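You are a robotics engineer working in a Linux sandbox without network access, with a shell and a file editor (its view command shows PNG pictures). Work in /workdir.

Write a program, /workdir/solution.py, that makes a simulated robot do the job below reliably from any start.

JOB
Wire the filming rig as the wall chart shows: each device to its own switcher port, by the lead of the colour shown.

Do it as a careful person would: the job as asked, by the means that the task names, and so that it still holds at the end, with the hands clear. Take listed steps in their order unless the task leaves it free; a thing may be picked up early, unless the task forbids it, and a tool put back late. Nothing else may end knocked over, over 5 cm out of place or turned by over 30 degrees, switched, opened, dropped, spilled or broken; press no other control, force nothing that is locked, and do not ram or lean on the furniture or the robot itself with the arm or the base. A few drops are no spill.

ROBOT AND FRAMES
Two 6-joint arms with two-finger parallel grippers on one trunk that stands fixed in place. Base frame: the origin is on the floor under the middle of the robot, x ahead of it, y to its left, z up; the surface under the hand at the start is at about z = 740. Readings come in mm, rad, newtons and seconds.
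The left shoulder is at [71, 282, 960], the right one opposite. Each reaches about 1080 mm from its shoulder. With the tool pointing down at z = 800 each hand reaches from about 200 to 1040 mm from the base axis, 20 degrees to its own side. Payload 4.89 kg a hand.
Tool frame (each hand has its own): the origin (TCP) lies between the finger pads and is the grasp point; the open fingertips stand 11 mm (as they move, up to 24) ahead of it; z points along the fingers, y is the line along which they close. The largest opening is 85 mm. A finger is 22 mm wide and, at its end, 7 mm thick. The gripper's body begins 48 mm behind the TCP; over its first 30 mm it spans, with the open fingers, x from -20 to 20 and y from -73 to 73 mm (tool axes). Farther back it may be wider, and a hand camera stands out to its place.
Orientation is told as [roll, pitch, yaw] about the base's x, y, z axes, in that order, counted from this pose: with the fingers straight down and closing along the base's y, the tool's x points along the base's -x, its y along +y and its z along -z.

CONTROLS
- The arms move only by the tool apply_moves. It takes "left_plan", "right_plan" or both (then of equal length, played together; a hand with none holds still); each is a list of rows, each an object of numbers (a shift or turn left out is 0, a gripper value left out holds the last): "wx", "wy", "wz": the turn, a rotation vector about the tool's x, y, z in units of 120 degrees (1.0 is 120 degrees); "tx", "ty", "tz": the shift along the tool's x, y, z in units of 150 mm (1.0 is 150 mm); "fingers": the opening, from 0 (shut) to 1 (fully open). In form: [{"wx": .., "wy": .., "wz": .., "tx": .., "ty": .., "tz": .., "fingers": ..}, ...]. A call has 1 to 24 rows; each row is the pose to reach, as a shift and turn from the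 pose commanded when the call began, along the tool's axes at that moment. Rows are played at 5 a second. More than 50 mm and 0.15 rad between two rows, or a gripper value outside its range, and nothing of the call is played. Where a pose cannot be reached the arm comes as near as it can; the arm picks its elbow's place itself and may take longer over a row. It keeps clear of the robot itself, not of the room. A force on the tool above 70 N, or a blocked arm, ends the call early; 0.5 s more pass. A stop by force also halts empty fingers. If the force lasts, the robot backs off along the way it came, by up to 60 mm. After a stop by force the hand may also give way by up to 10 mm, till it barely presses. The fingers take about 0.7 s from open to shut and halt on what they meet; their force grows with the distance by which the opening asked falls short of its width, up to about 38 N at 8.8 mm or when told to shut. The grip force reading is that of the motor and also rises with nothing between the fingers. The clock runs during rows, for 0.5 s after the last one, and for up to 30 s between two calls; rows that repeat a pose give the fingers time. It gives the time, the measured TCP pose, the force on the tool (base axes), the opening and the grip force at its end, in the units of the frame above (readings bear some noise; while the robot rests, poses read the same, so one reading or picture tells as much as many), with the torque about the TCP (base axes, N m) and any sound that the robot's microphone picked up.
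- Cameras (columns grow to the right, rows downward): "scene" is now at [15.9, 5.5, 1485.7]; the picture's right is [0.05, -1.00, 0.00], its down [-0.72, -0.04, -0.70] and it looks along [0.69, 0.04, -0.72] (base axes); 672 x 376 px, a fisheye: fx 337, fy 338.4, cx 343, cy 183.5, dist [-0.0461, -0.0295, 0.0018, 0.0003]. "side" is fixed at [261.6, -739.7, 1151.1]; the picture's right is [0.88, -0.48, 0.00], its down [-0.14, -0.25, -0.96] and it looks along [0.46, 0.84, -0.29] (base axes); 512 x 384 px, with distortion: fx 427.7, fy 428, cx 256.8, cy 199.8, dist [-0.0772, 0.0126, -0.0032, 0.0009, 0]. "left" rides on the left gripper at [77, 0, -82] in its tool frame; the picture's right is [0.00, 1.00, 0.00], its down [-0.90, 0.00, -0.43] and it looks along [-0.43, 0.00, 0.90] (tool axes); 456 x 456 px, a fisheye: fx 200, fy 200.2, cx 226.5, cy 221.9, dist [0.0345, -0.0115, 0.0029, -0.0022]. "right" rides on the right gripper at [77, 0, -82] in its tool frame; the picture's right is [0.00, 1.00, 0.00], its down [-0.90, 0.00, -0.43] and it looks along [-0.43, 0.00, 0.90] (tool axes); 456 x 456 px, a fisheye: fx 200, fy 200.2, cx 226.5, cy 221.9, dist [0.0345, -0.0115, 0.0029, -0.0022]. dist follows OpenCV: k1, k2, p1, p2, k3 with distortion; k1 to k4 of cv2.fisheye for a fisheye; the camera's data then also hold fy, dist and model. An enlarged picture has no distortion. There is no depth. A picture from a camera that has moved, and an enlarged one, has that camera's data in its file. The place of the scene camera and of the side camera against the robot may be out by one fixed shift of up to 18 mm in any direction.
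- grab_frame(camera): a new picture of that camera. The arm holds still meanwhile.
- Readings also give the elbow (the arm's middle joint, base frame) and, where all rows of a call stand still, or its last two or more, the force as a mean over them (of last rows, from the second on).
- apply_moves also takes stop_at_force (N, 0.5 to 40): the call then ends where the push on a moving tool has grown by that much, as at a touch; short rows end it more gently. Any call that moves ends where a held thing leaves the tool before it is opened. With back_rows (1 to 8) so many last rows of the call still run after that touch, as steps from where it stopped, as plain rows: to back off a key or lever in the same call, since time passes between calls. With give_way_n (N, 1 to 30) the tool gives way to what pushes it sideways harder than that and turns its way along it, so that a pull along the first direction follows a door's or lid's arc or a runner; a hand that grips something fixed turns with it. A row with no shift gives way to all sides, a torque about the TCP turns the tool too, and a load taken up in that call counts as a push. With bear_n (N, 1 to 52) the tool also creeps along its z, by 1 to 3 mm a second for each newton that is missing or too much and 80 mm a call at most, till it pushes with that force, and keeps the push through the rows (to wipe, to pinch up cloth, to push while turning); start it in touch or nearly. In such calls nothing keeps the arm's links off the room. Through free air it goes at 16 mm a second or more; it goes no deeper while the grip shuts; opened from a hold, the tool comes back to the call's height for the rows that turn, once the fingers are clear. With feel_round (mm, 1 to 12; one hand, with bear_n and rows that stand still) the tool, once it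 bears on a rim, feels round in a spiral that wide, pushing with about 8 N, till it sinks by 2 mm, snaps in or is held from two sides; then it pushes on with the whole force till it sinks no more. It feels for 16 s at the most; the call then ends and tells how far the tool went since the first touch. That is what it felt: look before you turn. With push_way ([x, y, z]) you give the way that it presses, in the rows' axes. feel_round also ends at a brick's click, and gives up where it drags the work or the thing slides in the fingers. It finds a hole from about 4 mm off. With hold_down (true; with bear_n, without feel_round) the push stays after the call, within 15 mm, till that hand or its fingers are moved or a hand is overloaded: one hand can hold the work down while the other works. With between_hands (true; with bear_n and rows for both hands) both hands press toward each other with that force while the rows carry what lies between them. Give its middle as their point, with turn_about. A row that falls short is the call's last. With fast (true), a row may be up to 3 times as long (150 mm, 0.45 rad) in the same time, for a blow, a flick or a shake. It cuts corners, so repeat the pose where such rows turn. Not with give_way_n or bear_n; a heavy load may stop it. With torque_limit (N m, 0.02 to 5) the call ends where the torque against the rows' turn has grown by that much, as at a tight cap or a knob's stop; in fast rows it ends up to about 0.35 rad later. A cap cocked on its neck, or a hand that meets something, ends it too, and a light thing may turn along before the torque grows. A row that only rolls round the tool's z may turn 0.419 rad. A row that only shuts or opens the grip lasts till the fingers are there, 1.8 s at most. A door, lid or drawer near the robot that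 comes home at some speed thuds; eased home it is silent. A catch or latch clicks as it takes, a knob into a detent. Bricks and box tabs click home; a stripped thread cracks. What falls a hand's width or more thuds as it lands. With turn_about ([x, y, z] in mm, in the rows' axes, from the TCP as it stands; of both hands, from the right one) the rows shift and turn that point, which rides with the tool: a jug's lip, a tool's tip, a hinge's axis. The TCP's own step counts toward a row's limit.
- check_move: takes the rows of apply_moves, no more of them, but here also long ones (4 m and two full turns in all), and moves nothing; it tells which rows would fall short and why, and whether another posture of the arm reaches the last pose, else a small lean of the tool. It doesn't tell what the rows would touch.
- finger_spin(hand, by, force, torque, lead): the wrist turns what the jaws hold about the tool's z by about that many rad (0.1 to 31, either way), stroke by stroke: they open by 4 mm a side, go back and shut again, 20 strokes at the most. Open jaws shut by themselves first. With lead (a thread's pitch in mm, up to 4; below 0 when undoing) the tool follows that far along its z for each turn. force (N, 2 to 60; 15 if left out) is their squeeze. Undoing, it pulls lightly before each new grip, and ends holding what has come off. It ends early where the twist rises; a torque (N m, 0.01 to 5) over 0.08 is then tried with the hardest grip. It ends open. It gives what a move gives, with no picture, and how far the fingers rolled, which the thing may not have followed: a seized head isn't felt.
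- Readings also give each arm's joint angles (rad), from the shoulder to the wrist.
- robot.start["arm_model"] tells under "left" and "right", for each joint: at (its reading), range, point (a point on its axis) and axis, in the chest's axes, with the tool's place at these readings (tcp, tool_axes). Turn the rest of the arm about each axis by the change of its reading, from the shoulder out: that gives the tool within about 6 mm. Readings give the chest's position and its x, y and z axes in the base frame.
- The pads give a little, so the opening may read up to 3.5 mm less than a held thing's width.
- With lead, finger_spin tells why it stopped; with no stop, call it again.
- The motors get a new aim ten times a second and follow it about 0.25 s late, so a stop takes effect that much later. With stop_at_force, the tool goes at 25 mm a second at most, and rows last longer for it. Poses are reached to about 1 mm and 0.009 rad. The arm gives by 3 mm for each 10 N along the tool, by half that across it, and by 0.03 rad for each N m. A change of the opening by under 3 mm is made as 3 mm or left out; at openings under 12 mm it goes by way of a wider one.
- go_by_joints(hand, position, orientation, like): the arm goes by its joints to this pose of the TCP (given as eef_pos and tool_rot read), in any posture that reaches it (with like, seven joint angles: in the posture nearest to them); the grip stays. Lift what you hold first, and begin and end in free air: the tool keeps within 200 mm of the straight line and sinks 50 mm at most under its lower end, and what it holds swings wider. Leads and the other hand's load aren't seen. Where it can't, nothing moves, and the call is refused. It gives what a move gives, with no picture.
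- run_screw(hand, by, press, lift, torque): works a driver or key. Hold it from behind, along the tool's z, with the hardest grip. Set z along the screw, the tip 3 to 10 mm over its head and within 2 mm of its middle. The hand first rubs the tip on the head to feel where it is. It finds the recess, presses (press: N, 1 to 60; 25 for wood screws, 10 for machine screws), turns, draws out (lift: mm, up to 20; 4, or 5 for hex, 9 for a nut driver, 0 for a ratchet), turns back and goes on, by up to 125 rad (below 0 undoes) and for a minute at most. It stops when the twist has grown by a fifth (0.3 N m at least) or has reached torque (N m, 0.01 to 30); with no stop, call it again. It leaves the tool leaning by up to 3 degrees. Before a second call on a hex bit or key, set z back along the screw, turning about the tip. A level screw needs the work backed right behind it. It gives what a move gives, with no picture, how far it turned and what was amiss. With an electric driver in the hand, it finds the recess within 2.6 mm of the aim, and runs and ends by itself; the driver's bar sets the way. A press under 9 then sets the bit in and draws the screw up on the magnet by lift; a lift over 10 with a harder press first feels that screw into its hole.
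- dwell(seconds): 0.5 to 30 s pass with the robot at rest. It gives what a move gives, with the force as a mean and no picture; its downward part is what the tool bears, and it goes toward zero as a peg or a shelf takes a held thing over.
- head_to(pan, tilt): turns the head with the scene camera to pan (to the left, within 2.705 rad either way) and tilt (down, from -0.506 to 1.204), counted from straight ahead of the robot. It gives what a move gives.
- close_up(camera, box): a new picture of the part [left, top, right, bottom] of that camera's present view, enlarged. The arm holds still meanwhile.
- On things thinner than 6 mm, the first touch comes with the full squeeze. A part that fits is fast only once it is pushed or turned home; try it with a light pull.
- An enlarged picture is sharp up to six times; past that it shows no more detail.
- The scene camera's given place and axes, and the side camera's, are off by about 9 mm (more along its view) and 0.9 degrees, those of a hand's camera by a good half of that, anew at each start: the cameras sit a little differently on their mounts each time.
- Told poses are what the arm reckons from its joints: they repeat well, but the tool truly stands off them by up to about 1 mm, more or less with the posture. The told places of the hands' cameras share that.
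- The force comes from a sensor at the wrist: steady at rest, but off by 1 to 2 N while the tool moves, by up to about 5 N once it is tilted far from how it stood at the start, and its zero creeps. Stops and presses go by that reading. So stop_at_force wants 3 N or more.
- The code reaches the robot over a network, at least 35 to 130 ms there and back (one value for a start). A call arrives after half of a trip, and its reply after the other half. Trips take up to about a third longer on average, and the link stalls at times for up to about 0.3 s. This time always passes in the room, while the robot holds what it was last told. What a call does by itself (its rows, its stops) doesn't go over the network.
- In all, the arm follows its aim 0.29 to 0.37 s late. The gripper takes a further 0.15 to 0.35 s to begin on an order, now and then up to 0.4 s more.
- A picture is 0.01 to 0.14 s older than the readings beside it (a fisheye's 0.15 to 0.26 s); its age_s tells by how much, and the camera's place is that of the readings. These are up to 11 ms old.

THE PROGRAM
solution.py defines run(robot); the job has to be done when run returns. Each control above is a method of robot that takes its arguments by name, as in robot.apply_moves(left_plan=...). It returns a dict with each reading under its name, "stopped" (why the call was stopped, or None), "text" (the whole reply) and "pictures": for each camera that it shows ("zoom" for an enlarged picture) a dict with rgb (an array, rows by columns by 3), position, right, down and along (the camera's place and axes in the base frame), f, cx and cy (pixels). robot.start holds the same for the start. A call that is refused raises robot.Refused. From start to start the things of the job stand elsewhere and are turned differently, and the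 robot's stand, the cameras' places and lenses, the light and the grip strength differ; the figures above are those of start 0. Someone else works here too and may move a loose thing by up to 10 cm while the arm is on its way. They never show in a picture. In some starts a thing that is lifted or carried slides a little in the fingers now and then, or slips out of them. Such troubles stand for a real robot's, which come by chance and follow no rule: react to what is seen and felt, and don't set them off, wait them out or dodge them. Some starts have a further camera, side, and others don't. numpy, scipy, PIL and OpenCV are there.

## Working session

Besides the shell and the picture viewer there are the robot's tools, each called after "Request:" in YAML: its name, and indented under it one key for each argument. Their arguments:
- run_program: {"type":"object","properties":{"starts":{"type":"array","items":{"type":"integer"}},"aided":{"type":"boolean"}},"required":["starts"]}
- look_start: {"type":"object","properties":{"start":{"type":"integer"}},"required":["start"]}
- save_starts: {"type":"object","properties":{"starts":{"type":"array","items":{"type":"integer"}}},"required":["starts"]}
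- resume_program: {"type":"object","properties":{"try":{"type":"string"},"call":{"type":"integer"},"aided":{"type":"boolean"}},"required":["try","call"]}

Start 0 reads:
time_s: 0.0
left_eef_pos: [637.9, 333.4, 1040.4]
left_tool_rot: [0.0, 0.0, -0.002]
left_force: [0.0, 0.0, 0.0]
left_wrist_torque: [0.0, 0.0, 0.0]
left_gripper_width: 85.2
left_grasp_force: 0.0
left_joint angles: [-0.082, 0.209, 0.0, 1.602, 1.81, 1.571, -0.084]
left_elbow: [149.0, 420.0, 1376.1]
right_eef_pos: [540.2, -149.9, 1090.6]
right_tool_rot: [0.0, 0.0, 0.0]
right_force: [0.0, 0.0, 0.0]
right_wrist_torque: [0.0, 0.0, 0.0]
right_gripper_width: 85.2
right_grasp_force: 0.0
right_joint angles: [0.267, 0.108, 0.0, 1.59, 1.698, 1.571, 0.267]
right_elbow: [102.0, -400.9, 1383.0]
chest position: [-0.2, 0.0, 959.9]
chest axes: [[1.0, 0.0, 0.0], [0.0, 1.0, 0.0], [0.0, 0.0, 1.0]]
head pan, tilt: [0.054, 0.801]
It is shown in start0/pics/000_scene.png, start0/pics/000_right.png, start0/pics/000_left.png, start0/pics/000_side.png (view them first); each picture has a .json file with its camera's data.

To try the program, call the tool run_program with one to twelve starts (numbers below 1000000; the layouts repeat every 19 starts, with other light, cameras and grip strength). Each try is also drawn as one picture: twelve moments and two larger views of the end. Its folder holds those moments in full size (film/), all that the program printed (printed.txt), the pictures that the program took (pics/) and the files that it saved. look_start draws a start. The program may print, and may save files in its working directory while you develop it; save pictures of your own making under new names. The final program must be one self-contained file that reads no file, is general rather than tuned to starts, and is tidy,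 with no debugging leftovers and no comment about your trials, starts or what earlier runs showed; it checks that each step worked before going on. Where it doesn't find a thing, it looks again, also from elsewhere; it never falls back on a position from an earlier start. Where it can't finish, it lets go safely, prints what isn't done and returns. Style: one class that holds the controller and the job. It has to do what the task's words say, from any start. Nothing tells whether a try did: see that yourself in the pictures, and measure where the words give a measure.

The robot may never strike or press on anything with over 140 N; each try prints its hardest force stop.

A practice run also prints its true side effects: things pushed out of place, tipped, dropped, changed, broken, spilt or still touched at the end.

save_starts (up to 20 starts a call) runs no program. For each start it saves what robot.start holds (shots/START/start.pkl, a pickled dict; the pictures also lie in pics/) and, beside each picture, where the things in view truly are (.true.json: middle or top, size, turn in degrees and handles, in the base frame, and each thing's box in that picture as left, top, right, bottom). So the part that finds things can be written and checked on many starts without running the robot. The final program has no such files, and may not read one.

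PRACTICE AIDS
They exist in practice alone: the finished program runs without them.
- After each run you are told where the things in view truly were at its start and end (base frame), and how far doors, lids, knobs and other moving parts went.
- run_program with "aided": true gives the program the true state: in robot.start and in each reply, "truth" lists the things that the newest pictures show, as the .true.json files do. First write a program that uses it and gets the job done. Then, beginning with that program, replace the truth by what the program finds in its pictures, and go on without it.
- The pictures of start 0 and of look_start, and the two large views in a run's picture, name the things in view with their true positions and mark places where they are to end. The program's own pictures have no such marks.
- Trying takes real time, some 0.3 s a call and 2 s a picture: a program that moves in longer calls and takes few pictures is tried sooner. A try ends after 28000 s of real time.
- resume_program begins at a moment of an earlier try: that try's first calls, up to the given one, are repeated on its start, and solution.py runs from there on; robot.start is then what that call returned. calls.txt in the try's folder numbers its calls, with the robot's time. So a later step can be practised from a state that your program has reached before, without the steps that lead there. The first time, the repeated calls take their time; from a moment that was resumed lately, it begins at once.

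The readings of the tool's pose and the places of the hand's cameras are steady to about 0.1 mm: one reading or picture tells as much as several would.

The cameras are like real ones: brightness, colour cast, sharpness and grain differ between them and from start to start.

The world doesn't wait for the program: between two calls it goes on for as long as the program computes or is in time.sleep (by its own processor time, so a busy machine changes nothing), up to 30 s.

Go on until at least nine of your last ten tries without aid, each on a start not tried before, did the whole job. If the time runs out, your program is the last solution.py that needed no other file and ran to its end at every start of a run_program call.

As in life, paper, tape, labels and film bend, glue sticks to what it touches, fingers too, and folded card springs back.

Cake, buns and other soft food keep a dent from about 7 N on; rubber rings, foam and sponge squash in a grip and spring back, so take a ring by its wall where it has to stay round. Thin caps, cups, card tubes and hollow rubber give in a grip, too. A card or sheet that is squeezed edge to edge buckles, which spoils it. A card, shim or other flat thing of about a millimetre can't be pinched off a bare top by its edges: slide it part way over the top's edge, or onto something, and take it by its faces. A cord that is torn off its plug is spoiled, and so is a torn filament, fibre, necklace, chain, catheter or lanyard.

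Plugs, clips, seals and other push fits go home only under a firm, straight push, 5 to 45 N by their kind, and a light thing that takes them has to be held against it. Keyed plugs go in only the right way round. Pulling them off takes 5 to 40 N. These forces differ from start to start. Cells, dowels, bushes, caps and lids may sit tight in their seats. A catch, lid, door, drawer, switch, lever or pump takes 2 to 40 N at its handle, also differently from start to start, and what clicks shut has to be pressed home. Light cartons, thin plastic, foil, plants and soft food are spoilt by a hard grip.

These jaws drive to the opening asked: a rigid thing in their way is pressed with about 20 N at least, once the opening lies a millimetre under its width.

```bash
cd /workdir; ls -laR . | head -50; for f in start0/pics/*.json; do echo $f; cat $f; echo; done; nproc; free -g; python3 -V
```

```text
.:
total 16
drwxr-xr-x  4 agent agent 4096 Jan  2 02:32 .
drwxr-xr-x 22 root  root  4096 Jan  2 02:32 ..
drwxr-xr-x  2 agent agent 4096 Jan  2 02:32 pics
drwxr-xr-x  3 agent agent 4096 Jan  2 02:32 start0

./pics:
total 8
drwxr-xr-x 2 agent agent 4096 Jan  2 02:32 .
drwxr-xr-x 4 agent agent 4096 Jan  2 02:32 ..

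./start0:
total 12
drwxr-xr-x 3 agent agent 4096 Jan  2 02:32 .
drwxr-xr-x 4 agent agent 4096 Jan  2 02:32 ..
drwxr-xr-x 2 agent agent 4096 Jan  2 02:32 pics

./start0/pics:
total 1244
drwxr-xr-x 2 agent agent   4096 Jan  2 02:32 .
drwxr-xr-x 3 agent agent   4096 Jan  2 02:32 ..
-rw-r--r-- 1 agent agent    271 Jan  1  1970 000_left.json
-rw-r--r-- 1 agent agent 302681 Jan  1  1970 000_left.png
-rw-r--r-- 1 agent agent    272 Jan  1  1970 000_right.json
-rw-r--r-- 1 agent agent 307606 Jan  1  1970 000_right.png
-rw-r--r-- 1 agent agent    267 Jan  1  1970 000_scene.json
-rw-r--r-- 1 agent agent 311817 Jan  1  1970 000_scene.png
-rw-r--r-- 1 agent agent    273 Jan  1  1970 000_side.json
-rw-r--r-- 1 agent agent 319233 Jan  1  1970 000_side.png
start0/pics/000_left.json
{"position": [559.9, 334.6, 1122.3], "right": [0.0012, 1.0, 0.0001], "down": [0.9034, -0.0012, 0.4289], "along": [0.4289, -0.0004, -0.9034], "f": 200.0, "cx": 226.5, "cy": 221.9, "fy": 200.2, "dist": [0.0345, -0.0115, 0.0029, -0.0022], "model": "fisheye", "age_s": 0.236}
start0/pics/000_right.json
{"position": [463.0, -149.1, 1172.8], "right": [-0.0007, 1.0, -0.001], "down": [0.9033, 0.0009, 0.4289], "along": [0.4289, -0.0006, -0.9033], "f": 200.0, "cx": 226.5, "cy": 221.9, "fy": 200.2, "dist": [0.0345, -0.0115, 0.0029, -0.0022], "model": "fisheye", "age_s": 0.246}
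start0/pics/000_scene.json
{"position": [15.9, 5.5, 1485.7], "right": [0.0545, -0.9985, 0.0], "down": [-0.7169, -0.0391, -0.696], "along": [0.695, 0.0379, -0.718], "f": 337.0, "cx": 343.0, "cy": 183.5, "fy": 338.4, "dist": [-0.0461, -0.0295, 0.0018, 0.0003], "model": "fisheye", "age_s": 0.182}
start0/pics/000_side.json
{"position": [261.6, -739.7, 1151.1], "right": [0.876, -0.4822, 0.0], "down": [-0.1387, -0.2521, -0.9577], "along": [0.4618, 0.839, -0.2877], "f": 427.7, "cx": 256.8, "cy": 199.8, "fy": 428.0, "dist": [-0.0772, 0.0126, -0.0032, 0.0009, 0], "model": "radial", "age_s": 0.11}
2
               total        used        free      shared  buff/cache   available
Mem:               3           0           3           0           0           3
Swap:              0           0           0
Python 3.13.15
```

View /workdir/start0/pics/000_scene.png

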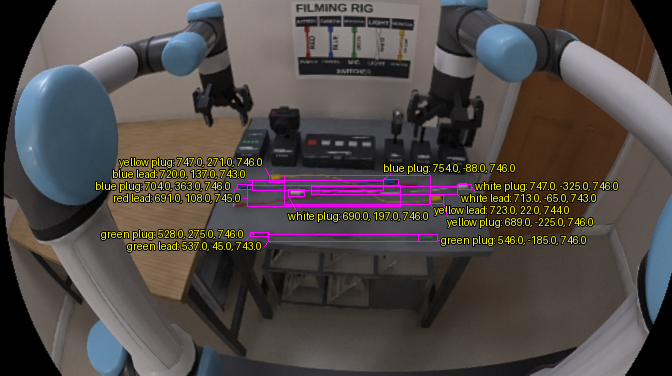

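View /workdir/start0/pics/000_right.png

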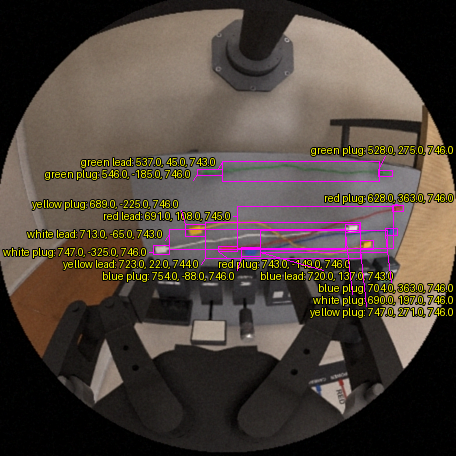

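View /workdir/start0/pics/000_left.png

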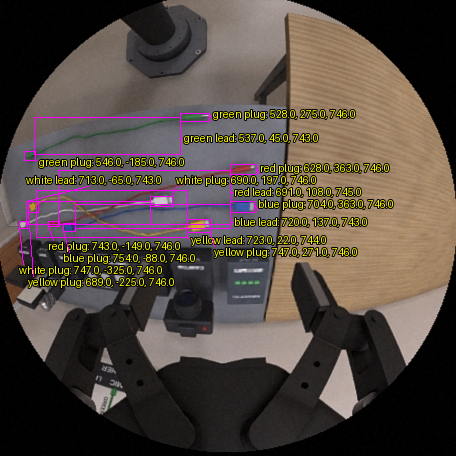

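View /workdir/start0/pics/000_side.png

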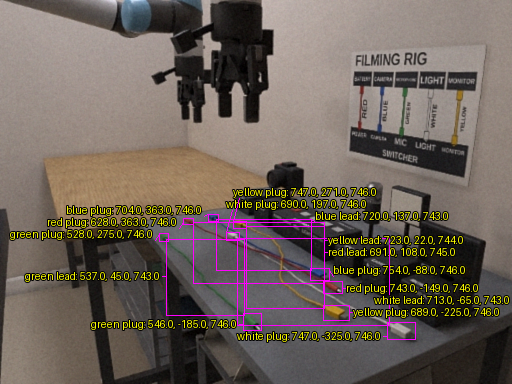

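Request:
save_starts:
  starts: [0,1,2,3,4,5,6,7,8,9,10,11,12,13,14,15,16,17,18]

```text
shots/0: start.pkl, pics/000_scene.true.json, pics/000_right.true.json, pics/000_left.true.json, pics/000_side.true.json
shots/1: start.pkl, pics/000_scene.true.json, pics/000_right.true.json, pics/000_left.true.json, pics/000_side.true.json
shots/2: start.pkl, pics/000_scene.true.json, pics/000_right.true.json, pics/000_left.true.json, pics/000_side.true.json
shots/3: start.pkl, pics/000_scene.true.json, pics/000_right.true.json, pics/000_left.true.json, pics/000_side.true.json
shots/4: start.pkl, pics/000_scene.true.json, pics/000_right.true.json, pics/000_left.true.json, pics/000_side.true.json
shots/5: start.pkl, pics/000_scene.true.json, pics/000_right.true.json, pics/000_left.true.json, pics/000_side.true.json
shots/6: start.pkl, pics/000_scene.true.json, pics/000_right.true.json, pics/000_left.true.json, pics/000_side.true.json
shots/7: start.pkl, pics/000_scene.true.json, pics/000_right.true.json, pics/000_left.true.json, pics/000_side.true.json
shots/8: start.pkl, pics/000_scene.true.json, pics/000_right.true.json, pics/000_left.true.json, pics/000_side.true.json
shots/9: start.pkl, pics/000_scene.true.json, pics/000_right.true.json, pics/000_left.true.json, pics/000_side.true.json
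shots/10: start.pkl, pics/000_scene.true.json, pics/000_right.true.json, pics/000_left.true.json, pics/000_side.true.json
shots/11: start.pkl, pics/000_scene.true.json, pics/000_right.true.json, pics/000_left.true.json, pics/000_side.true.json
shots/12: start.pkl, pics/000_scene.true.json, pics/000_right.true.json, pics/000_left.true.json, pics/000_side.true.json
shots/13: start.pkl, pics/000_scene.true.json, pics/000_right.true.json, pics/000_left.true.json, pics/000_side.true.json
shots/14: start.pkl, pics/000_scene.true.json, pics/000_right.true.json, pics/000_left.true.json, pics/000_side.true.json
shots/15: start.pkl, pics/000_scene.true.json, pics/000_right.true.json, pics/000_left.true.json, pics/000_side.true.json
shots/16: start.pkl, pics/000_scene.true.json, pics/000_right.true.json, pics/000_left.true.json, pics/000_side.true.json
shots/17: start.pkl, pics/000_scene.true.json, pics/000_right.true.json, pics/000_left.true.json, pics/000_side.true.json
shots/18: start.pkl, pics/000_scene.true.json, pics/000_right.true.json, pics/000_left.true.json, pics/000_side.true.json
```

```bash
cd /workdir; ls shots/0 shots/0/pics; cat shots/0/pics/000_scene.true.json; echo; python3 -c "
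import pickle
d=pickle.load(open('shots/0/start.pkl','rb'))
for k,v in d.items():
    if k=='pictures':
        for c,p in v.items(): print(c,{a:(b.shape if a=='rgb' else b) for a,b in p.items()})
    else: print(k,v)
"; pip list 2>/dev/null; fc-list | head -30
```

```text
shots/0:
pics
start.pkl

shots/0/pics:
000_left.json
000_left.png
000_left.true.json
000_right.json
000_right.png
000_right.true.json
000_scene.json
000_scene.png
000_scene.true.json
000_side.json
000_side.png
000_side.true.json
{"time_s": 0.0, "things": [{"name": "red lead", "centre": [691.0, 108.0, 745.0], "corners": [[632.0, 340.0, 746.0], [742.0, -127.0, 746.0], [742.0, -127.0, 746.0], [632.0, 340.0, 746.0]], "top_z": 750.0, "box": [247, 185, 400, 206]}, {"name": "red plug", "centre": [628.0, 363.0, 746.0], "size": [12.0, 12.0, 50.0], "yaw": 11.0, "tilt": 90, "foot_top_z": [739.0, 753.0]}, {"name": "red plug", "centre": [743.0, -149.0, 746.0], "size": [12.0, 12.0, 50.0], "yaw": -176.0, "tilt": 90, "foot_top_z": [739.0, 753.0]}, {"name": "blue lead", "centre": [720.0, 137.0, 743.0], "corners": [[704.0, 341.0, 746.0], [752.0, -66.0, 746.0], [752.0, -66.0, 746.0], [704.0, 341.0, 746.0]], "top_z": 746.0, "box": [252, 180, 383, 190]}, {"name": "blue plug", "centre": [704.0, 363.0, 746.0], "size": [20.0, 12.0, 49.0], "yaw": 0.0, "tilt": 90, "foot_top_z": [740.0, 752.0], "box": [237, 184, 252, 189]}, {"name": "blue plug", "centre": [754.0, -88.0, 746.0], "size": [20.0, 12.0, 49.0], "yaw": -176.0, "tilt": 90, "foot_top_z": [740.0, 752.0], "box": [383, 179, 398, 185]}, {"name": "green lead", "centre": [537.0, 45.0, 743.0], "corners": [[529.0, 250.0, 746.0], [545.0, -160.0, 746.0], [545.0, -160.0, 746.0], [529.0, 250.0, 746.0]], "top_z": 746.0, "box": [268, 234, 418, 241]}, {"name": "green plug", "centre":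 [528.0, 275.0, 746.0], "size": [12.0, 12.0, 54.0], "yaw": 2.0, "tilt": 90, "foot_top_z": [740.0, 752.0], "box": [250, 232, 268, 236]}, {"name": "green plug", "centre": [546.0, -185.0, 746.0], "size": [12.0, 12.0, 54.0], "yaw": -178.0, "tilt": 90, "foot_top_z": [740.0, 752.0], "box": [418, 234, 437, 241]}, {"name": "white lead", "centre": [713.0, -65.0, 743.0], "corners": [[692.0, 174.0, 746.0], [744.0, -302.0, 746.0], [744.0, -302.0, 746.0], [692.0, 174.0, 746.0]], "top_z": 746.0, "box": [311, 186, 457, 194]}, {"name": "white plug", "centre": [690.0, 197.0, 746.0], "size": [17.0, 12.0, 49.0], "yaw": 5.0, "tilt": 90, "foot_top_z": [740.0, 752.0], "box": [288, 189, 304, 196]}, {"name": "white plug", "centre": [747.0, -325.0, 746.0], "size": [17.0, 12.0, 49.0], "yaw": -172.0, "tilt": 90, "foot_top_z": [740.0, 752.0], "box": [457, 184, 471, 189]}, {"name": "yellow lead", "centre": [723.0, 22.0, 744.0], "corners": [[683.0, -204.0, 746.0], [683.0, -204.0, 746.0], [752.0, 249.0, 746.0], [752.0, 249.0, 746.0]], "top_z": 746.0, "box": [284, 175, 430, 204]}, {"name": "yellow plug", "centre": [747.0, 271.0, 746.0], "size": [20.0, 12.0, 49.0], "yaw": 14.0, "tilt": 90, "foot_top_z": [740.0, 752.0], "box": [269, 175, 284, 182]}, {"name": "yellow plug", "centre": [689.0, -225.0, 746.0], "size": [20.0, 12.0, 49.0], "yaw": -165.0, "tilt": 90, "foot_top_z": [740.0, 752.0], "box": [429, 195, 443, 203]}]}
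stopped None
text time_s: 0.0
left_eef_pos: [637.9, 333.4, 1040.4]
left_tool_rot: [0.0, 0.0, -0.002]
left_force: [0.0, 0.0, 0.0]
left_wrist_torque: [0.0, 0.0, 0.0]
left_gripper_width: 85.2
left_grasp_force: 0.0
left_joint angles: [-0.082, 0.209, 0.0, 1.602, 1.81, 1.571, -0.084]
left_elbow: [149.0, 420.0, 1376.1]
right_eef_pos: [540.2, -149.9, 1090.6]
right_tool_rot: [0.0, 0.0, 0.0]
right_force: [0.0, 0.0, 0.0]
right_wrist_torque: [0.0, 0.0, 0.0]
right_gripper_width: 85.2
right_grasp_force: 0.0
right_joint angles: [0.267, 0.108, 0.0, 1.59, 1.698, 1.571, 0.267]
right_elbow: [102.0, -400.9, 1383.0]
chest position: [-0.2, 0.0, 959.9]
chest axes: [[1.0, 0.0, 0.0], [0.0, 1.0, 0.0], [0.0, 0.0, 1.0]]
head pan, tilt: [0.054, 0.801]
time_s 0.0
left_eef_pos [637.9, 333.4, 1040.4]
left_tool_rot [0.0, 0.0, -0.002]
left_force [0.0, 0.0, 0.0]
left_wrist_torque [0.0, 0.0, 0.0]
left_gripper_width 85.2
left_grasp_force 0.0
left_joint angles [-0.082, 0.209, 0.0, 1.602, 1.81, 1.571, -0.084]
left_elbow [149.0, 420.0, 1376.1]
right_eef_pos [540.2, -149.9, 1090.6]
right_tool_rot [0.0, 0.0, 0.0]
right_force [0.0, 0.0, 0.0]
right_wrist_torque [0.0, 0.0, 0.0]
right_gripper_width 85.2
right_grasp_force 0.0
right_joint angles [0.267, 0.108, 0.0, 1.59, 1.698, 1.571, 0.267]
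right_elbow [102.0, -400.9, 1383.0]
chest position [-0.2, 0.0, 959.9]
chest axes [[1.0, 0.0, 0.0], [0.0, 1.0, 0.0], [0.0, 0.0, 1.0]]
head pan, tilt [0.054, 0.801]
scene {'position': array([  15.9,    5.5, 1485.7]), 'right': array([ 0.0545, -0.9985,  0.    ]), 'down': array([-0.7169, -0.0391, -0.696 ]), 'along': array([ 0.695 ,  0.0379, -0.718 ]), 'f': 337.0, 'cx': 343.0, 'cy': 183.5, 'fy': 338.4, 'dist': array([-0.0461, -0.0295,  0.0018,  0.0003]), 'model': 'fisheye', 'age_s': 0.182, 'rgb': (376, 672, 3)}
right {'position': array([ 463. , -149.1, 1172.8]), 'right': array([-7.e-04,  1.e+00, -1.e-03]), 'down': array([9.033e-01, 9.000e-04, 4.289e-01]), 'along': array([ 4.289e-01, -6.000e-04, -9.033e-01]), 'f': 200.0, 'cx': 226.5, 'cy': 221.9, 'fy': 200.2, 'dist': array([ 0.0345, -0.0115,  0.0029, -0.0022]), 'model': 'fisheye', 'age_s': 0.246, 'rgb': (456, 456, 3)}
left {'position': array([ 559.9,  334.6, 1122.3]), 'right': array([1.2e-03, 1.0e+00, 1.0e-04]), 'down': array([ 0.9034, -0.0012,  0.4289]), 'along': array([ 4.289e-01, -4.000e-04, -9.034e-01]), 'f': 200.0, 'cx': 226.5, 'cy': 221.9, 'fy': 200.2, 'dist': array([ 0.0345, -0.0115,  0.0029, -0.0022]), 'model': 'fisheye', 'age_s': 0.236, 'rgb': (456, 456, 3)}
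side {'position': array([ 261.6, -739.7, 1151.1]), 'right': array([ 0.876 , -0.4822,  0.    ]), 'down': array([-0.1387, -0.2521, -0.9577]), 'along': array([ 0.4618,  0.839 , -0.2877]), 'f': 427.7, 'cx': 256.8, 'cy': 199.8, 'fy': 428.0, 'dist': array([-0.0772,  0.0126, -0.0032,  0.0009,  0.    ]), 'model': 'radial', 'age_s': 0.11, 'rgb': (384, 512, 3)}
arm_model {'left': {'at': [-0.08221, 0.20909, 0.0, 1.60134, 1.80991, 1.57115, -0.08343], 'range': [[-2.96706, 2.96706], [-1.65806, 1.95477], [0.0, 0.0], [0.03491, 2.86234], [-1.15192, 4.76475], [-2.96706, 2.96706], [-3.05433, 3.05433]], 'point': [[60.0, 420.0, 0.0], [71.3, 282.5, 0.0], [71.3, 282.5, 0.0], [148.5, 420.3, 415.7], [528.0, 451.6, 322.6], [538.5, 325.0, 322.6], [638.1, 333.2, 222.6]], 'axis': [[0.0, 0.0, -1.0], [-0.0822, 0.9966, 0.0], [0.0, 0.0, 0.0], [-0.0822, 0.9966, 0.0], [0.0822, -0.9966, 0.0], [0.9966, 0.0822, -0.0006], [0.0006, -0.0002, 1.0]], 'slides': [False, False, False, False, False, False, False], 'tcp': [638.0, 333.3, 80.5], 'tool_axes': [[-1.0, 0.0011, 0.0006], [0.0011, 1.0, 0.0002], [-0.0006, 0.0002, -1.0]]}, 'right': {'at': [0.26704, 0.10838, 0.0, 1.58965, 1.69733, 1.57097, 0.26634], 'range': [[-2.96706, 2.96706], [-1.65806, 1.95477], [0.0, 0.0], [0.03491, 2.86234], [-1.15192, 4.76475], [-2.96706, 2.96706], [-3.05433, 3.05433]], 'point': [[60.0, -420.0, 0.0], [23.6, -286.9, 0.0], [23.6, -286.9, 0.0], [102.5, -401.1, 422.5], [477.5, -298.5, 372.8], [444.0, -176.0, 372.8], [540.4, -149.7, 272.7]], 'axis': [[0.0, 0.0, 1.0], [-0.2639, 0.9646, 0.0], [0.0, 0.0, 0.0], [-0.2639, 0.9646, 0.0], [0.2639, -0.9646, 0.0], [-0.9646, -0.2639, 0.0006], [-0.0005, -0.0004, -1.0]], 'slides': [False, False, False, False, False, False, False], 'tcp': [540.4, -149.7, 130.7], 'tool_axes': [[-1.0, -0.0008, 0.0005], [-0.0008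, 1.0, -0.0004], [-0.0005, -0.0004, -1.0]]}}bash: fc-list: command not found
```

View /workdir/v/a.png

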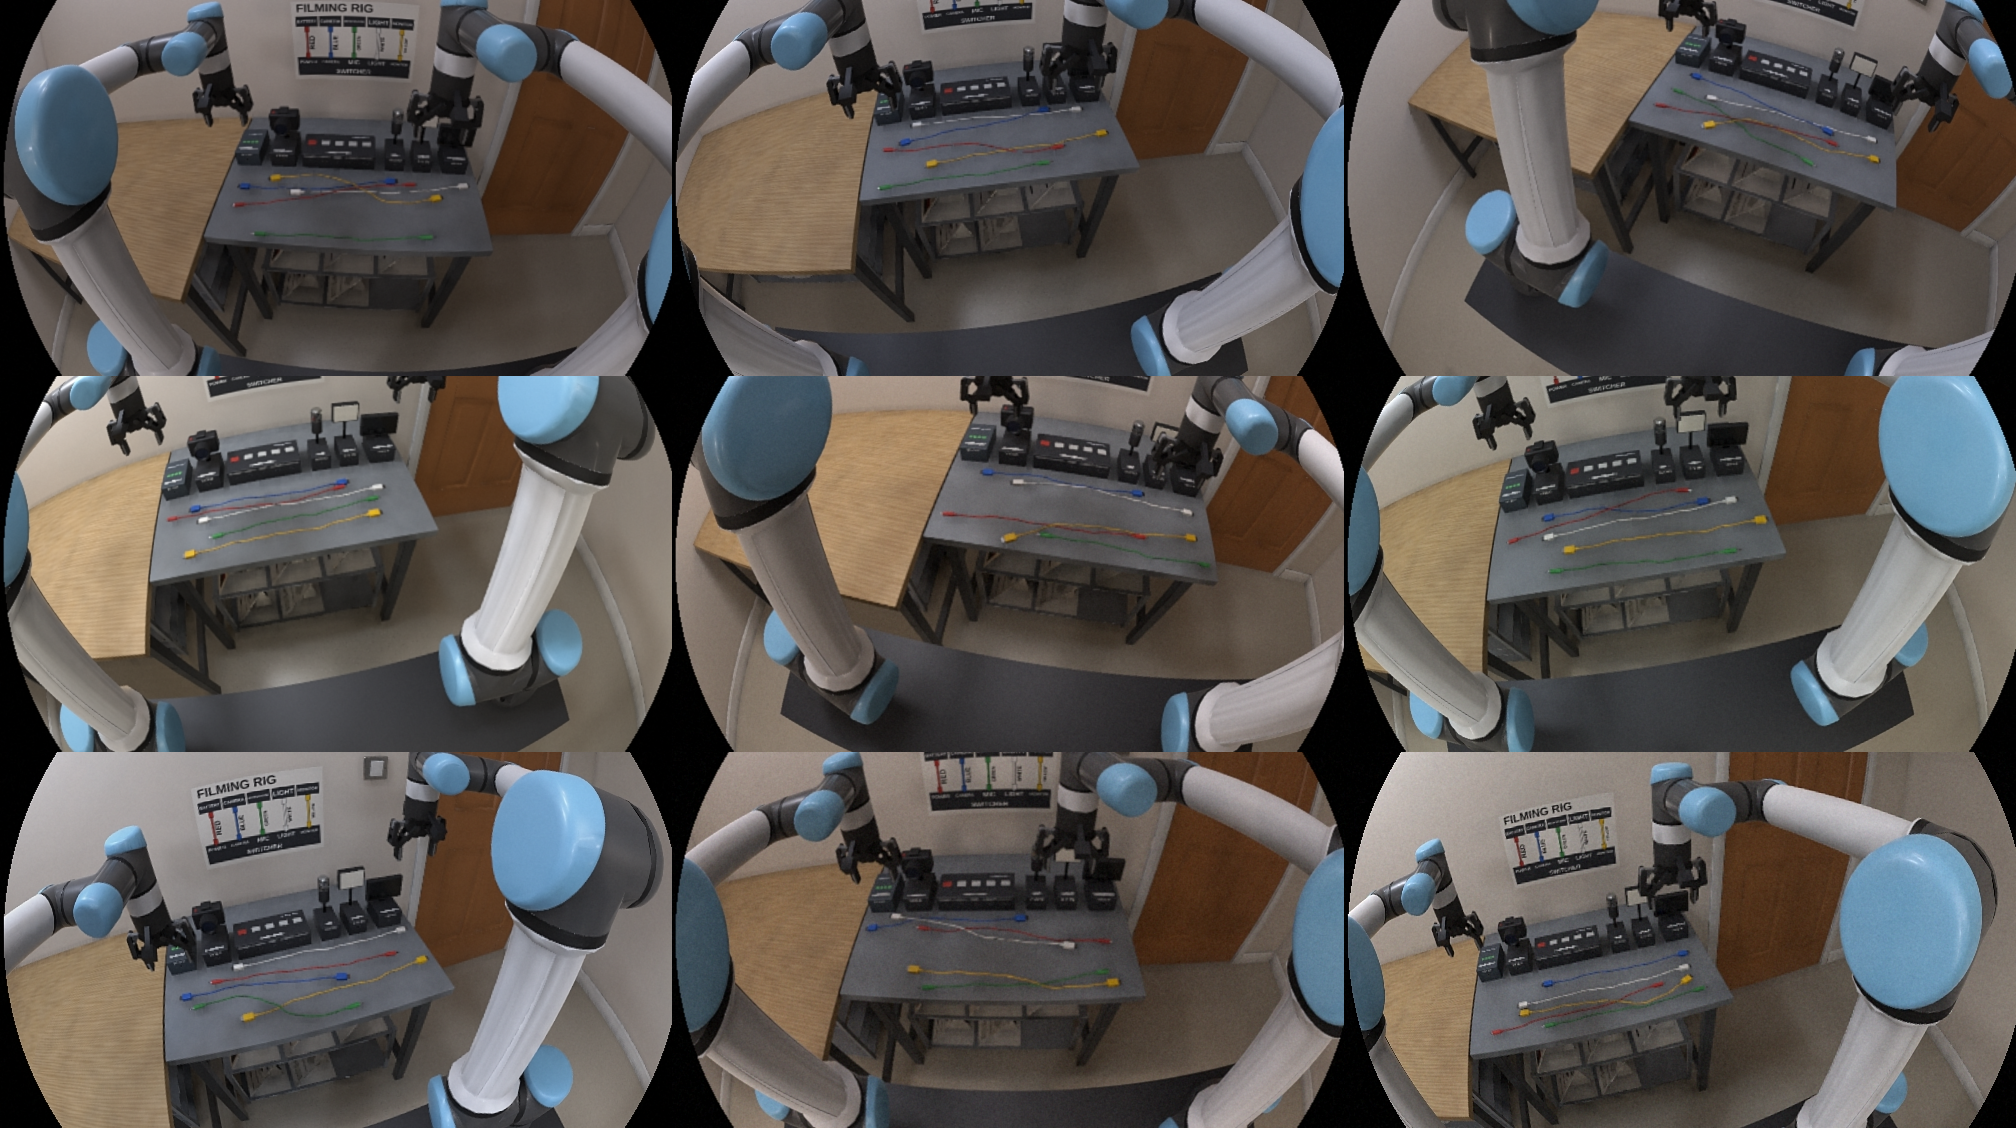

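View /workdir/v/b.png

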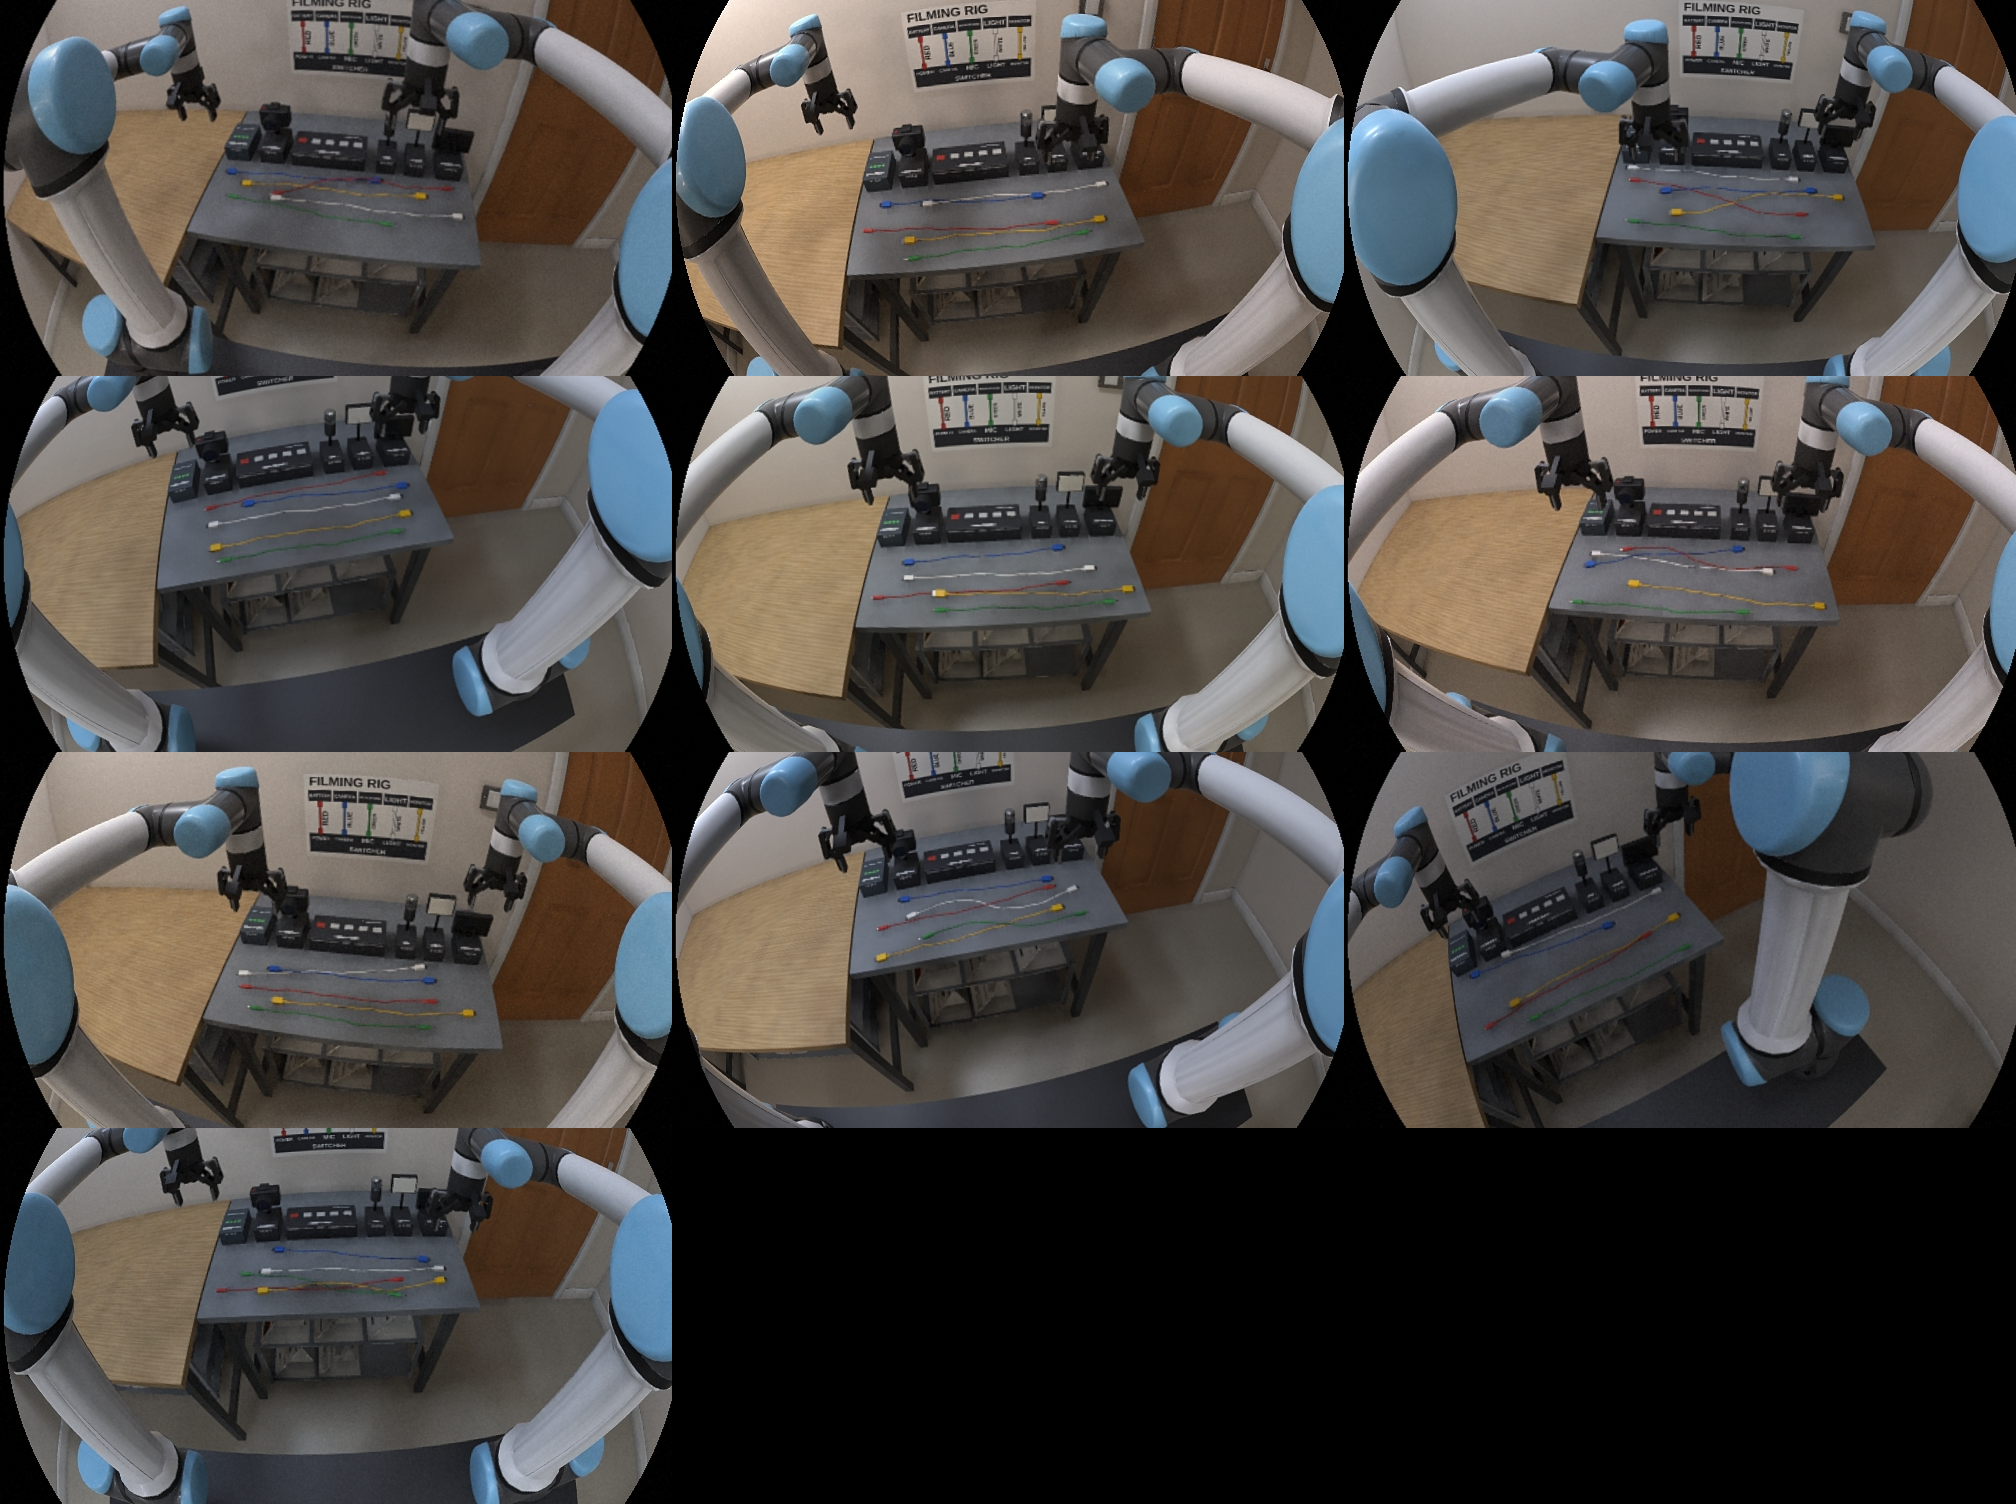

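```bash
cd /workdir; python3 -c "
import json,pickle,glob
for s in range(19):
    d=pickle.load(open(f'shots/{s}/start.pkl','rb'))
    T={}
    for f in glob.glob(f'shots/{s}/pics/*.true.json'):
        for t in json.load(open(f))['things']:
            T[(t['name'],tuple(t['centre']))]=t
    print(s,d['left_eef_pos'],d['left_tool_rot'],d['right_eef_pos'],d['right_tool_rot'],d['head pan, tilt'],d['chest position'],list(d['pictures']))
    print('    ',' | '.join(f\"{t['name'][0]} {t['centre'][0]:.0f},{t['centre'][1]:.0f},{t['centre'][2]:.0f} y{t['yaw']:.0f} t{t['tilt']}\" for k,t in sorted(T.items()) if 'plug' in k[0]), set(k[0] for k in T if 'plug' not in k[0] and 'lead' not in k[0]))
"

```

```text
0 [637.9, 333.4, 1040.4] [0.0, 0.0, -0.002] [540.2, -149.9, 1090.6] [0.0, 0.0, 0.0] [0.054, 0.801] [-0.2, 0.0, 959.9] ['scene', 'right', 'left', 'side']
     b 704,363,746 y0 t90 | b 754,-88,746 y-176 t90 | g 528,275,746 y2 t90 | g 546,-185,746 y-178 t90 | r 628,363,746 y11 t90 | r 743,-149,746 y-176 t90 | w 690,197,746 y5 t90 | w 747,-325,746 y-172 t90 | y 689,-225,746 y-165 t90 | y 747,271,746 y14 t90 set()
1 [526.9, 191.1, 1072.3] [0.0, 0.0, 0.0] [517.4, -214.8, 1079.1] [0.0, 0.0, -0.002] [-0.143, 0.932] [0.0, 0.1, 960.2] ['scene', 'right', 'left', 'side']
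     b 752,211,746 y8 t90 | b 824,-238,748 y-168 t90 | g 585,266,746 y2 t90 | g 603,-193,746 y-178 t90 | r 658,-246,746 y-176 t90 | r 729,266,746 y-11 t90 | w 817,-348,746 y179 t90 | w 823,177,746 y-1 t90 | y 648,125,746 y5 t90 | y 697,-398,746 y-175 t90 set()
2 [676.8, 305.1, 1006.5] [0.0, 0.0, 0.0] [508.9, -234.4, 1085.6] [0.0, 0.0, 0.0] [0.386, 0.988] [0.1, -0.0, 959.9] ['scene', 'right', 'left', 'side']
     b 740,-126,746 y171 t88 | b 808,324,746 y-8 t90 | g 596,-85,746 y166 t90 | g 717,355,746 y-10 t90 | r 637,375,746 y6 t90 | r 697,-146,746 y178 t90 | w 723,243,746 y6 t90 | w 774,-280,746 y-175 t90 | y 615,213,746 y36 t89 | y 696,-289,746 y-173 t90 set()
3 [652.2, 288.8, 1072.2] [0.0, 0.0, 0.002] [690.4, -369.5, 1055.7] [-0.001, 0.0, 0.002] [-0.22, 0.995] [-0.0, 0.1, 959.9] ['scene', 'right', 'left', 'side']
     b 731,-200,746 y-178 t90 | b 733,255,746 y-1 t90 | g 609,182,746 y5 t90 | g 648,-276,746 y-175 t90 | r 712,-189,746 y-172 t90 | r 713,335,746 y-3 t90 | w 677,225,746 y1 t90 | w 689,-301,746 y-179 t90 | y 564,262,746 y3 t90 | y 592,-262,746 y-177 t90 set()
4 [619.6, 169.4, 1030.6] [0.0, 0.0, 0.0] [509.8, -233.7, 1022.6] [0.002, 0.0, -0.002] [0.182, 1.026] [-0.0, -0.1, 960.0] ['scene', 'right', 'left', 'side']
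     b 709,222,746 y4 t90 | b 715,-231,746 y-177 t90 | g 498,-435,746 y179 t90 | g 509,25,746 y-1 t90 | r 534,294,746 y2 t90 | r 554,-231,746 y-179 t90 | w 678,-398,746 y176 t90 | w 680,125,746 y8 t90 | y 484,112,746 y30 t90 | y 582,-395,746 y-177 t90 set()
5 [620.6, 255.3, 1062.7] [0.0, 0.0, -0.002] [588.8, -170.8, 1063.4] [0.0, 0.0, 0.0] [-0.18, 1.016] [0.1, -0.0, 959.9] ['scene', 'right', 'left', 'side']
     b 610,-194,746 y180 t90 | b 644,255,746 y0 t90 | g 434,-231,746 y177 t90 | g 457,229,746 y-3 t90 | r 584,369,746 y9 t90 | r 663,-147,746 y171 t90 | w 570,249,746 y3 t90 | w 602,-275,746 y-177 t90 | y 516,187,746 y0 t90 | y 518,-338,746 y-180 t90 set()
6 [535.2, 166.4, 1002.6] [0.0, 0.0, 0.0] [632.9, -432.3, 1084.4] [0.002, 0.0, 0.0] [-0.326, 0.733] [-0.0, -0.0, 959.9] ['scene', 'right', 'left', 'side']
     b 598,-233,746 y165 t90 | b 652,216,746 y-1 t90 | g 493,-236,746 y-176 t90 | g 609,184,746 y6 t90 | r 636,-403,746 y174 t90 | r 686,121,746 y-5 t90 | w 724,-478,746 y-180 t90 | w 724,47,746 y0 t90 | y 538,41,746 y4 t90 | y 582,-481,746 y-175 t90 set()
7 [542.9, 320.6, 1023.7] [0.0, 0.0, 0.001] [551.2, -101.8, 1035.4] [0.0, 0.0, 0.0] [-0.012, 0.88] [0.1, -0.1, 960.0] ['scene', 'right', 'left', 'side']
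     b 637,446,746 y9 t90 | b 670,-3,746 y-176 t90 | g 436,236,746 y6 t90 | g 482,-220,746 y-173 t90 | r 584,-240,746 y174 t90 | r 634,279,746 y-9 t90 | w 570,-135,746 y169 t90 | w 680,376,746 y-9 t89 | y 446,-240,746 y-176 t90 | y 489,280,746 y-6 t90 set()
8 [676.5, 327.6, 1022.0] [0.0, 0.0, -0.002] [581.9, -207.7, 1091.9] [0.0, 0.0, 0.0] [-0.319, 0.684] [0.0, 0.1, 960.0] ['scene', 'right', 'left', 'side']
     b 777,158,746 y0 t90 | b 779,-297,746 y-180 t90 | g 610,164,746 y1 t90 | g 615,-296,746 y-179 t90 | r 620,341,746 y3 t90 | r 670,-181,746 y-178 t90 | w 708,246,746 y1 t90 | w 715,-279,746 y-179 t90 | y 662,-269,746 y-155 t90 | y 674,241,746 y-4 t90 set()
9 [627.5, 444.0, 1015.0] [0.0, 0.0, 0.001] [553.6, -89.1, 1086.2] [0.002, 0.0, 0.002] [0.122, 0.81] [0.1, 0.0, 960.0] ['scene', 'right', 'left', 'side']
     b 698,430,746 y3 t90 | b 720,-24,746 y-177 t90 | g 561,-68,746 y175 t90 | g 598,391,746 y-5 t90 | r 630,259,746 y21 t90 | r 716,-247,746 y-174 t90 | w 609,-269,746 y180 t90 | w 611,256,746 y2 t90 | y 655,362,746 y5 t90 | y 674,-162,746 y-178 t90 set()
10 [687.6, 351.2, 1051.4] [0.0, 0.0, 0.0] [525.9, -193.8, 1015.4] [0.0, 0.0, 0.0] [-0.138, 0.805] [0.1, -0.0, 960.0] ['scene', 'right', 'left', 'side']
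     b 663,-161,746 y177 t90 | b 690,292,746 y-2 t90 | g 493,197,746 y3 t90 | g 515,-262,746 y-177 t90 | r 561,-183,746 y176 t90 | r 597,341,746 y-4 t90 | w 677,161,746 y0 t88 | w 679,-364,746 y180 t90 | y 550,-317,746 y180 t90 | y 551,208,746 y0 t90 set()
11 [549.3, 111.5, 1009.8] [0.0, 0.0, 0.002] [602.0, -311.0, 1058.7] [0.0, 0.0, 0.0] [0.061, 0.794] [0.1, 0.2, 959.9] ['scene', 'right', 'left', 'side']
     b 687,113,746 y8 t89 | b 712,-340,746 y-179 t90 | g 533,-264,746 y176 t90 | g 565,195,746 y-4 t90 | r 614,-291,746 y180 t90 | r 725,218,746 y-4 t90 | w 758,-290,746 y178 t90 | w 780,235,746 y-2 t90 | y 603,75,746 y4 t90 | y 687,-433,746 y172 t90 set()
12 [595.8, 230.8, 1063.4] [0.0, 0.0, 0.0] [560.8, -263.1, 1037.0] [0.0, 0.0, 0.0] [-0.199, 1.007] [0.1, -0.2, 960.0] ['scene', 'right', 'left', 'side']
     b 663,-340,746 y177 t90 | b 684,115,746 y-3 t90 | g 502,-273,746 y180 t90 | g 503,187,746 y0 t90 | r 696,234,746 y3 t90 | r 726,-291,746 y-177 t90 | w 621,-304,746 y179 t90 | w 628,221,746 y-1 t90 | y 546,213,746 y1 t90 | y 555,-312,746 y-179 t90 set()
13 [526.0, 193.1, 1105.1] [0.0, 0.002, 0.0] [553.0, -281.1, 1066.4] [0.0, -0.002, 0.002] [-0.075, 0.826] [0.0, -0.1, 959.9] ['scene', 'right', 'left', 'side']
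     b 680,258,746 y4 t90 | b 709,-196,746 y-176 t90 | g 499,-310,746 y179 t90 | g 503,150,746 y-1 t90 | r 550,335,746 y2 t90 | r 573,-190,746 y-177 t90 | w 617,249,746 y0 t90 | w 620,-276,746 y-180 t90 | y 534,-374,746 y178 t90 | y 556,151,748 y-4 t90 set()
14 [499.4, 253.1, 1106.0] [0.0, 0.002, -0.002] [567.5, -189.5, 1071.9] [0.0, 0.0, 0.0] [0.063, 0.808] [0.1, -0.1, 959.9] ['scene', 'right', 'left', 'side']
     b 672,352,746 y13 t90 | b 760,-93,746 y-171 t90 | g 527,-103,746 y180 t90 | g 529,357,746 y0 t90 | r 690,-257,746 y174 t90 | r 743,250,746 y13 t90 | w 674,-179,746 y175 t90 | w 717,344,746 y1 t90 | y 550,-318,746 y174 t90 | y 606,204,746 y-6 t90 set()
15 [562.9, 256.7, 1056.4] [0.0, 0.0, 0.002] [650.4, -262.1, 1053.5] [0.0, 0.0, 0.0] [0.117, 0.749] [0.1, 0.0, 960.0] ['scene', 'right', 'left', 'side']
     b 659,281,748 y1 t89 | b 673,-173,746 y-178 t90 | g 511,-159,746 y180 t90 | g 515,301,746 y0 t90 | r 582,348,746 y2 t90 | r 598,-178,746 y-178 t90 | w 628,370,746 y11 t90 | w 723,-147,746 y-170 t90 | y 549,242,746 y2 t90 | y 563,-283,746 y-178 t90 set()
16 [537.9, 158.1, 1108.2] [0.0, 0.0, 0.0] [498.4, -256.2, 1063.2] [0.0, 0.0, 0.0] [-0.23, 0.913] [-0.1, 0.0, 959.9] ['scene', 'right', 'left', 'side']
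     b 779,-287,746 y177 t90 | b 800,168,746 y-3 t90 | g 614,-347,746 y-178 t90 | g 632,103,746 y15 t90 | r 697,239,746 y6 t90 | r 741,-284,746 y-177 t90 | w 715,-353,746 y-165 t90 | w 722,146,746 y19 t90 | y 586,239,746 y8 t90 | y 649,-281,746 y-175 t90 set()
17 [597.6, 147.6, 1035.6] [-0.002, 0.002, 0.002] [610.3, -408.5, 1018.8] [-0.002, 0.0, 0.0] [-0.548, 0.866] [0.1, 0.1, 960.0] ['scene', 'right', 'left', 'side']
     b 672,-208,746 y173 t90 | b 725,244,746 y-7 t90 | g 481,-365,746 y179 t90 | g 489,95,746 y-1 t90 | r 527,231,746 y6 t90 | r 578,-292,746 y-171 t90 | w 724,-403,746 y-180 t90 | w 744,121,746 y-7 t90 | y 559,133,746 y4 t90 | y 594,-391,746 y-176 t90 set()
18 [640.6, 299.3, 1084.7] [0.0, 0.0, 0.0] [577.3, -282.6, 1016.9] [0.0, 0.0, 0.0] [-0.045, 0.937] [-0.0, -0.1, 960.2] ['scene', 'right', 'left', 'side']
     b 742,-287,746 y172 t90 | b 807,163,746 y-8 t90 | g 604,-182,746 y168 t90 | g 710,263,746 y-10 t90 | r 649,329,746 y-1 t90 | r 660,-194,746 y-177 t90 | w 701,-330,746 y179 t90 | w 714,195,746 y-1 t90 | y 637,197,746 y1 t90 | y 653,-320,746 y-169 t90 set()
```

```bash
cd /workdir; cat > solution.py <<'E'
import numpy as np, pickle, cv2
from scipy.spatial.transform import Rotation as Ro
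R0=np.diag([-1.,1,-1])
def rot(rpy): return Ro.from_euler('xyz',rpy).as_matrix()@R0
def run(robot):
    st=robot.start
    def save(n,r,key):
        p=r['pictures'][key]; cv2.imwrite(n+'.png',p['rgb'][:,:,::-1]); pickle.dump(r,open(n+'.pkl','wb')); print(n,p['rgb'].shape,{k:v for k,v in p.items() if k!='rgb'})
    r=robot.close_up(camera='scene',box=[285,0,430,85]); save('chart',r,'zoom'); print(r['text'])
    r=robot.close_up(camera='scene',box=[225,100,350,180]); save('d1',r,'zoom')
    r=robot.close_up(camera='scene',box=[290,110,390,180]); save('d2',r,'zoom')
    r=robot.close_up(camera='side',box=[250,150,500,310]); save('d3',r,'zoom')
    for pitch in (0,-0.3,-0.6,0.3,0.6):
      for yaw in (0,3.14):
        pass
    r=robot.go_by_joints(hand='right',position=[540,-400,1050],orientation=[0,0,0]); print(r['text'])
    r=robot.go_by_joints(hand='left',position=[700,100,870],orientation=[0,-0.5,0]); print(r['text'])
    r=robot.grab_frame(camera='left'); save('l1',r,'left'); print(r['text'])
    r=robot.close_up(camera='left',box=[100,100,356,356]); save('l1z',r,'zoom')
    r=robot.grab_frame(camera='side'); save('s1',r,'side')
    r=robot.apply_moves(left_plan=[dict(tz=-0.1,fingers=0.5)]); print(r['text']); print(r.keys(), r['pictures'].keys())
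E
```

```text
(no output)
```

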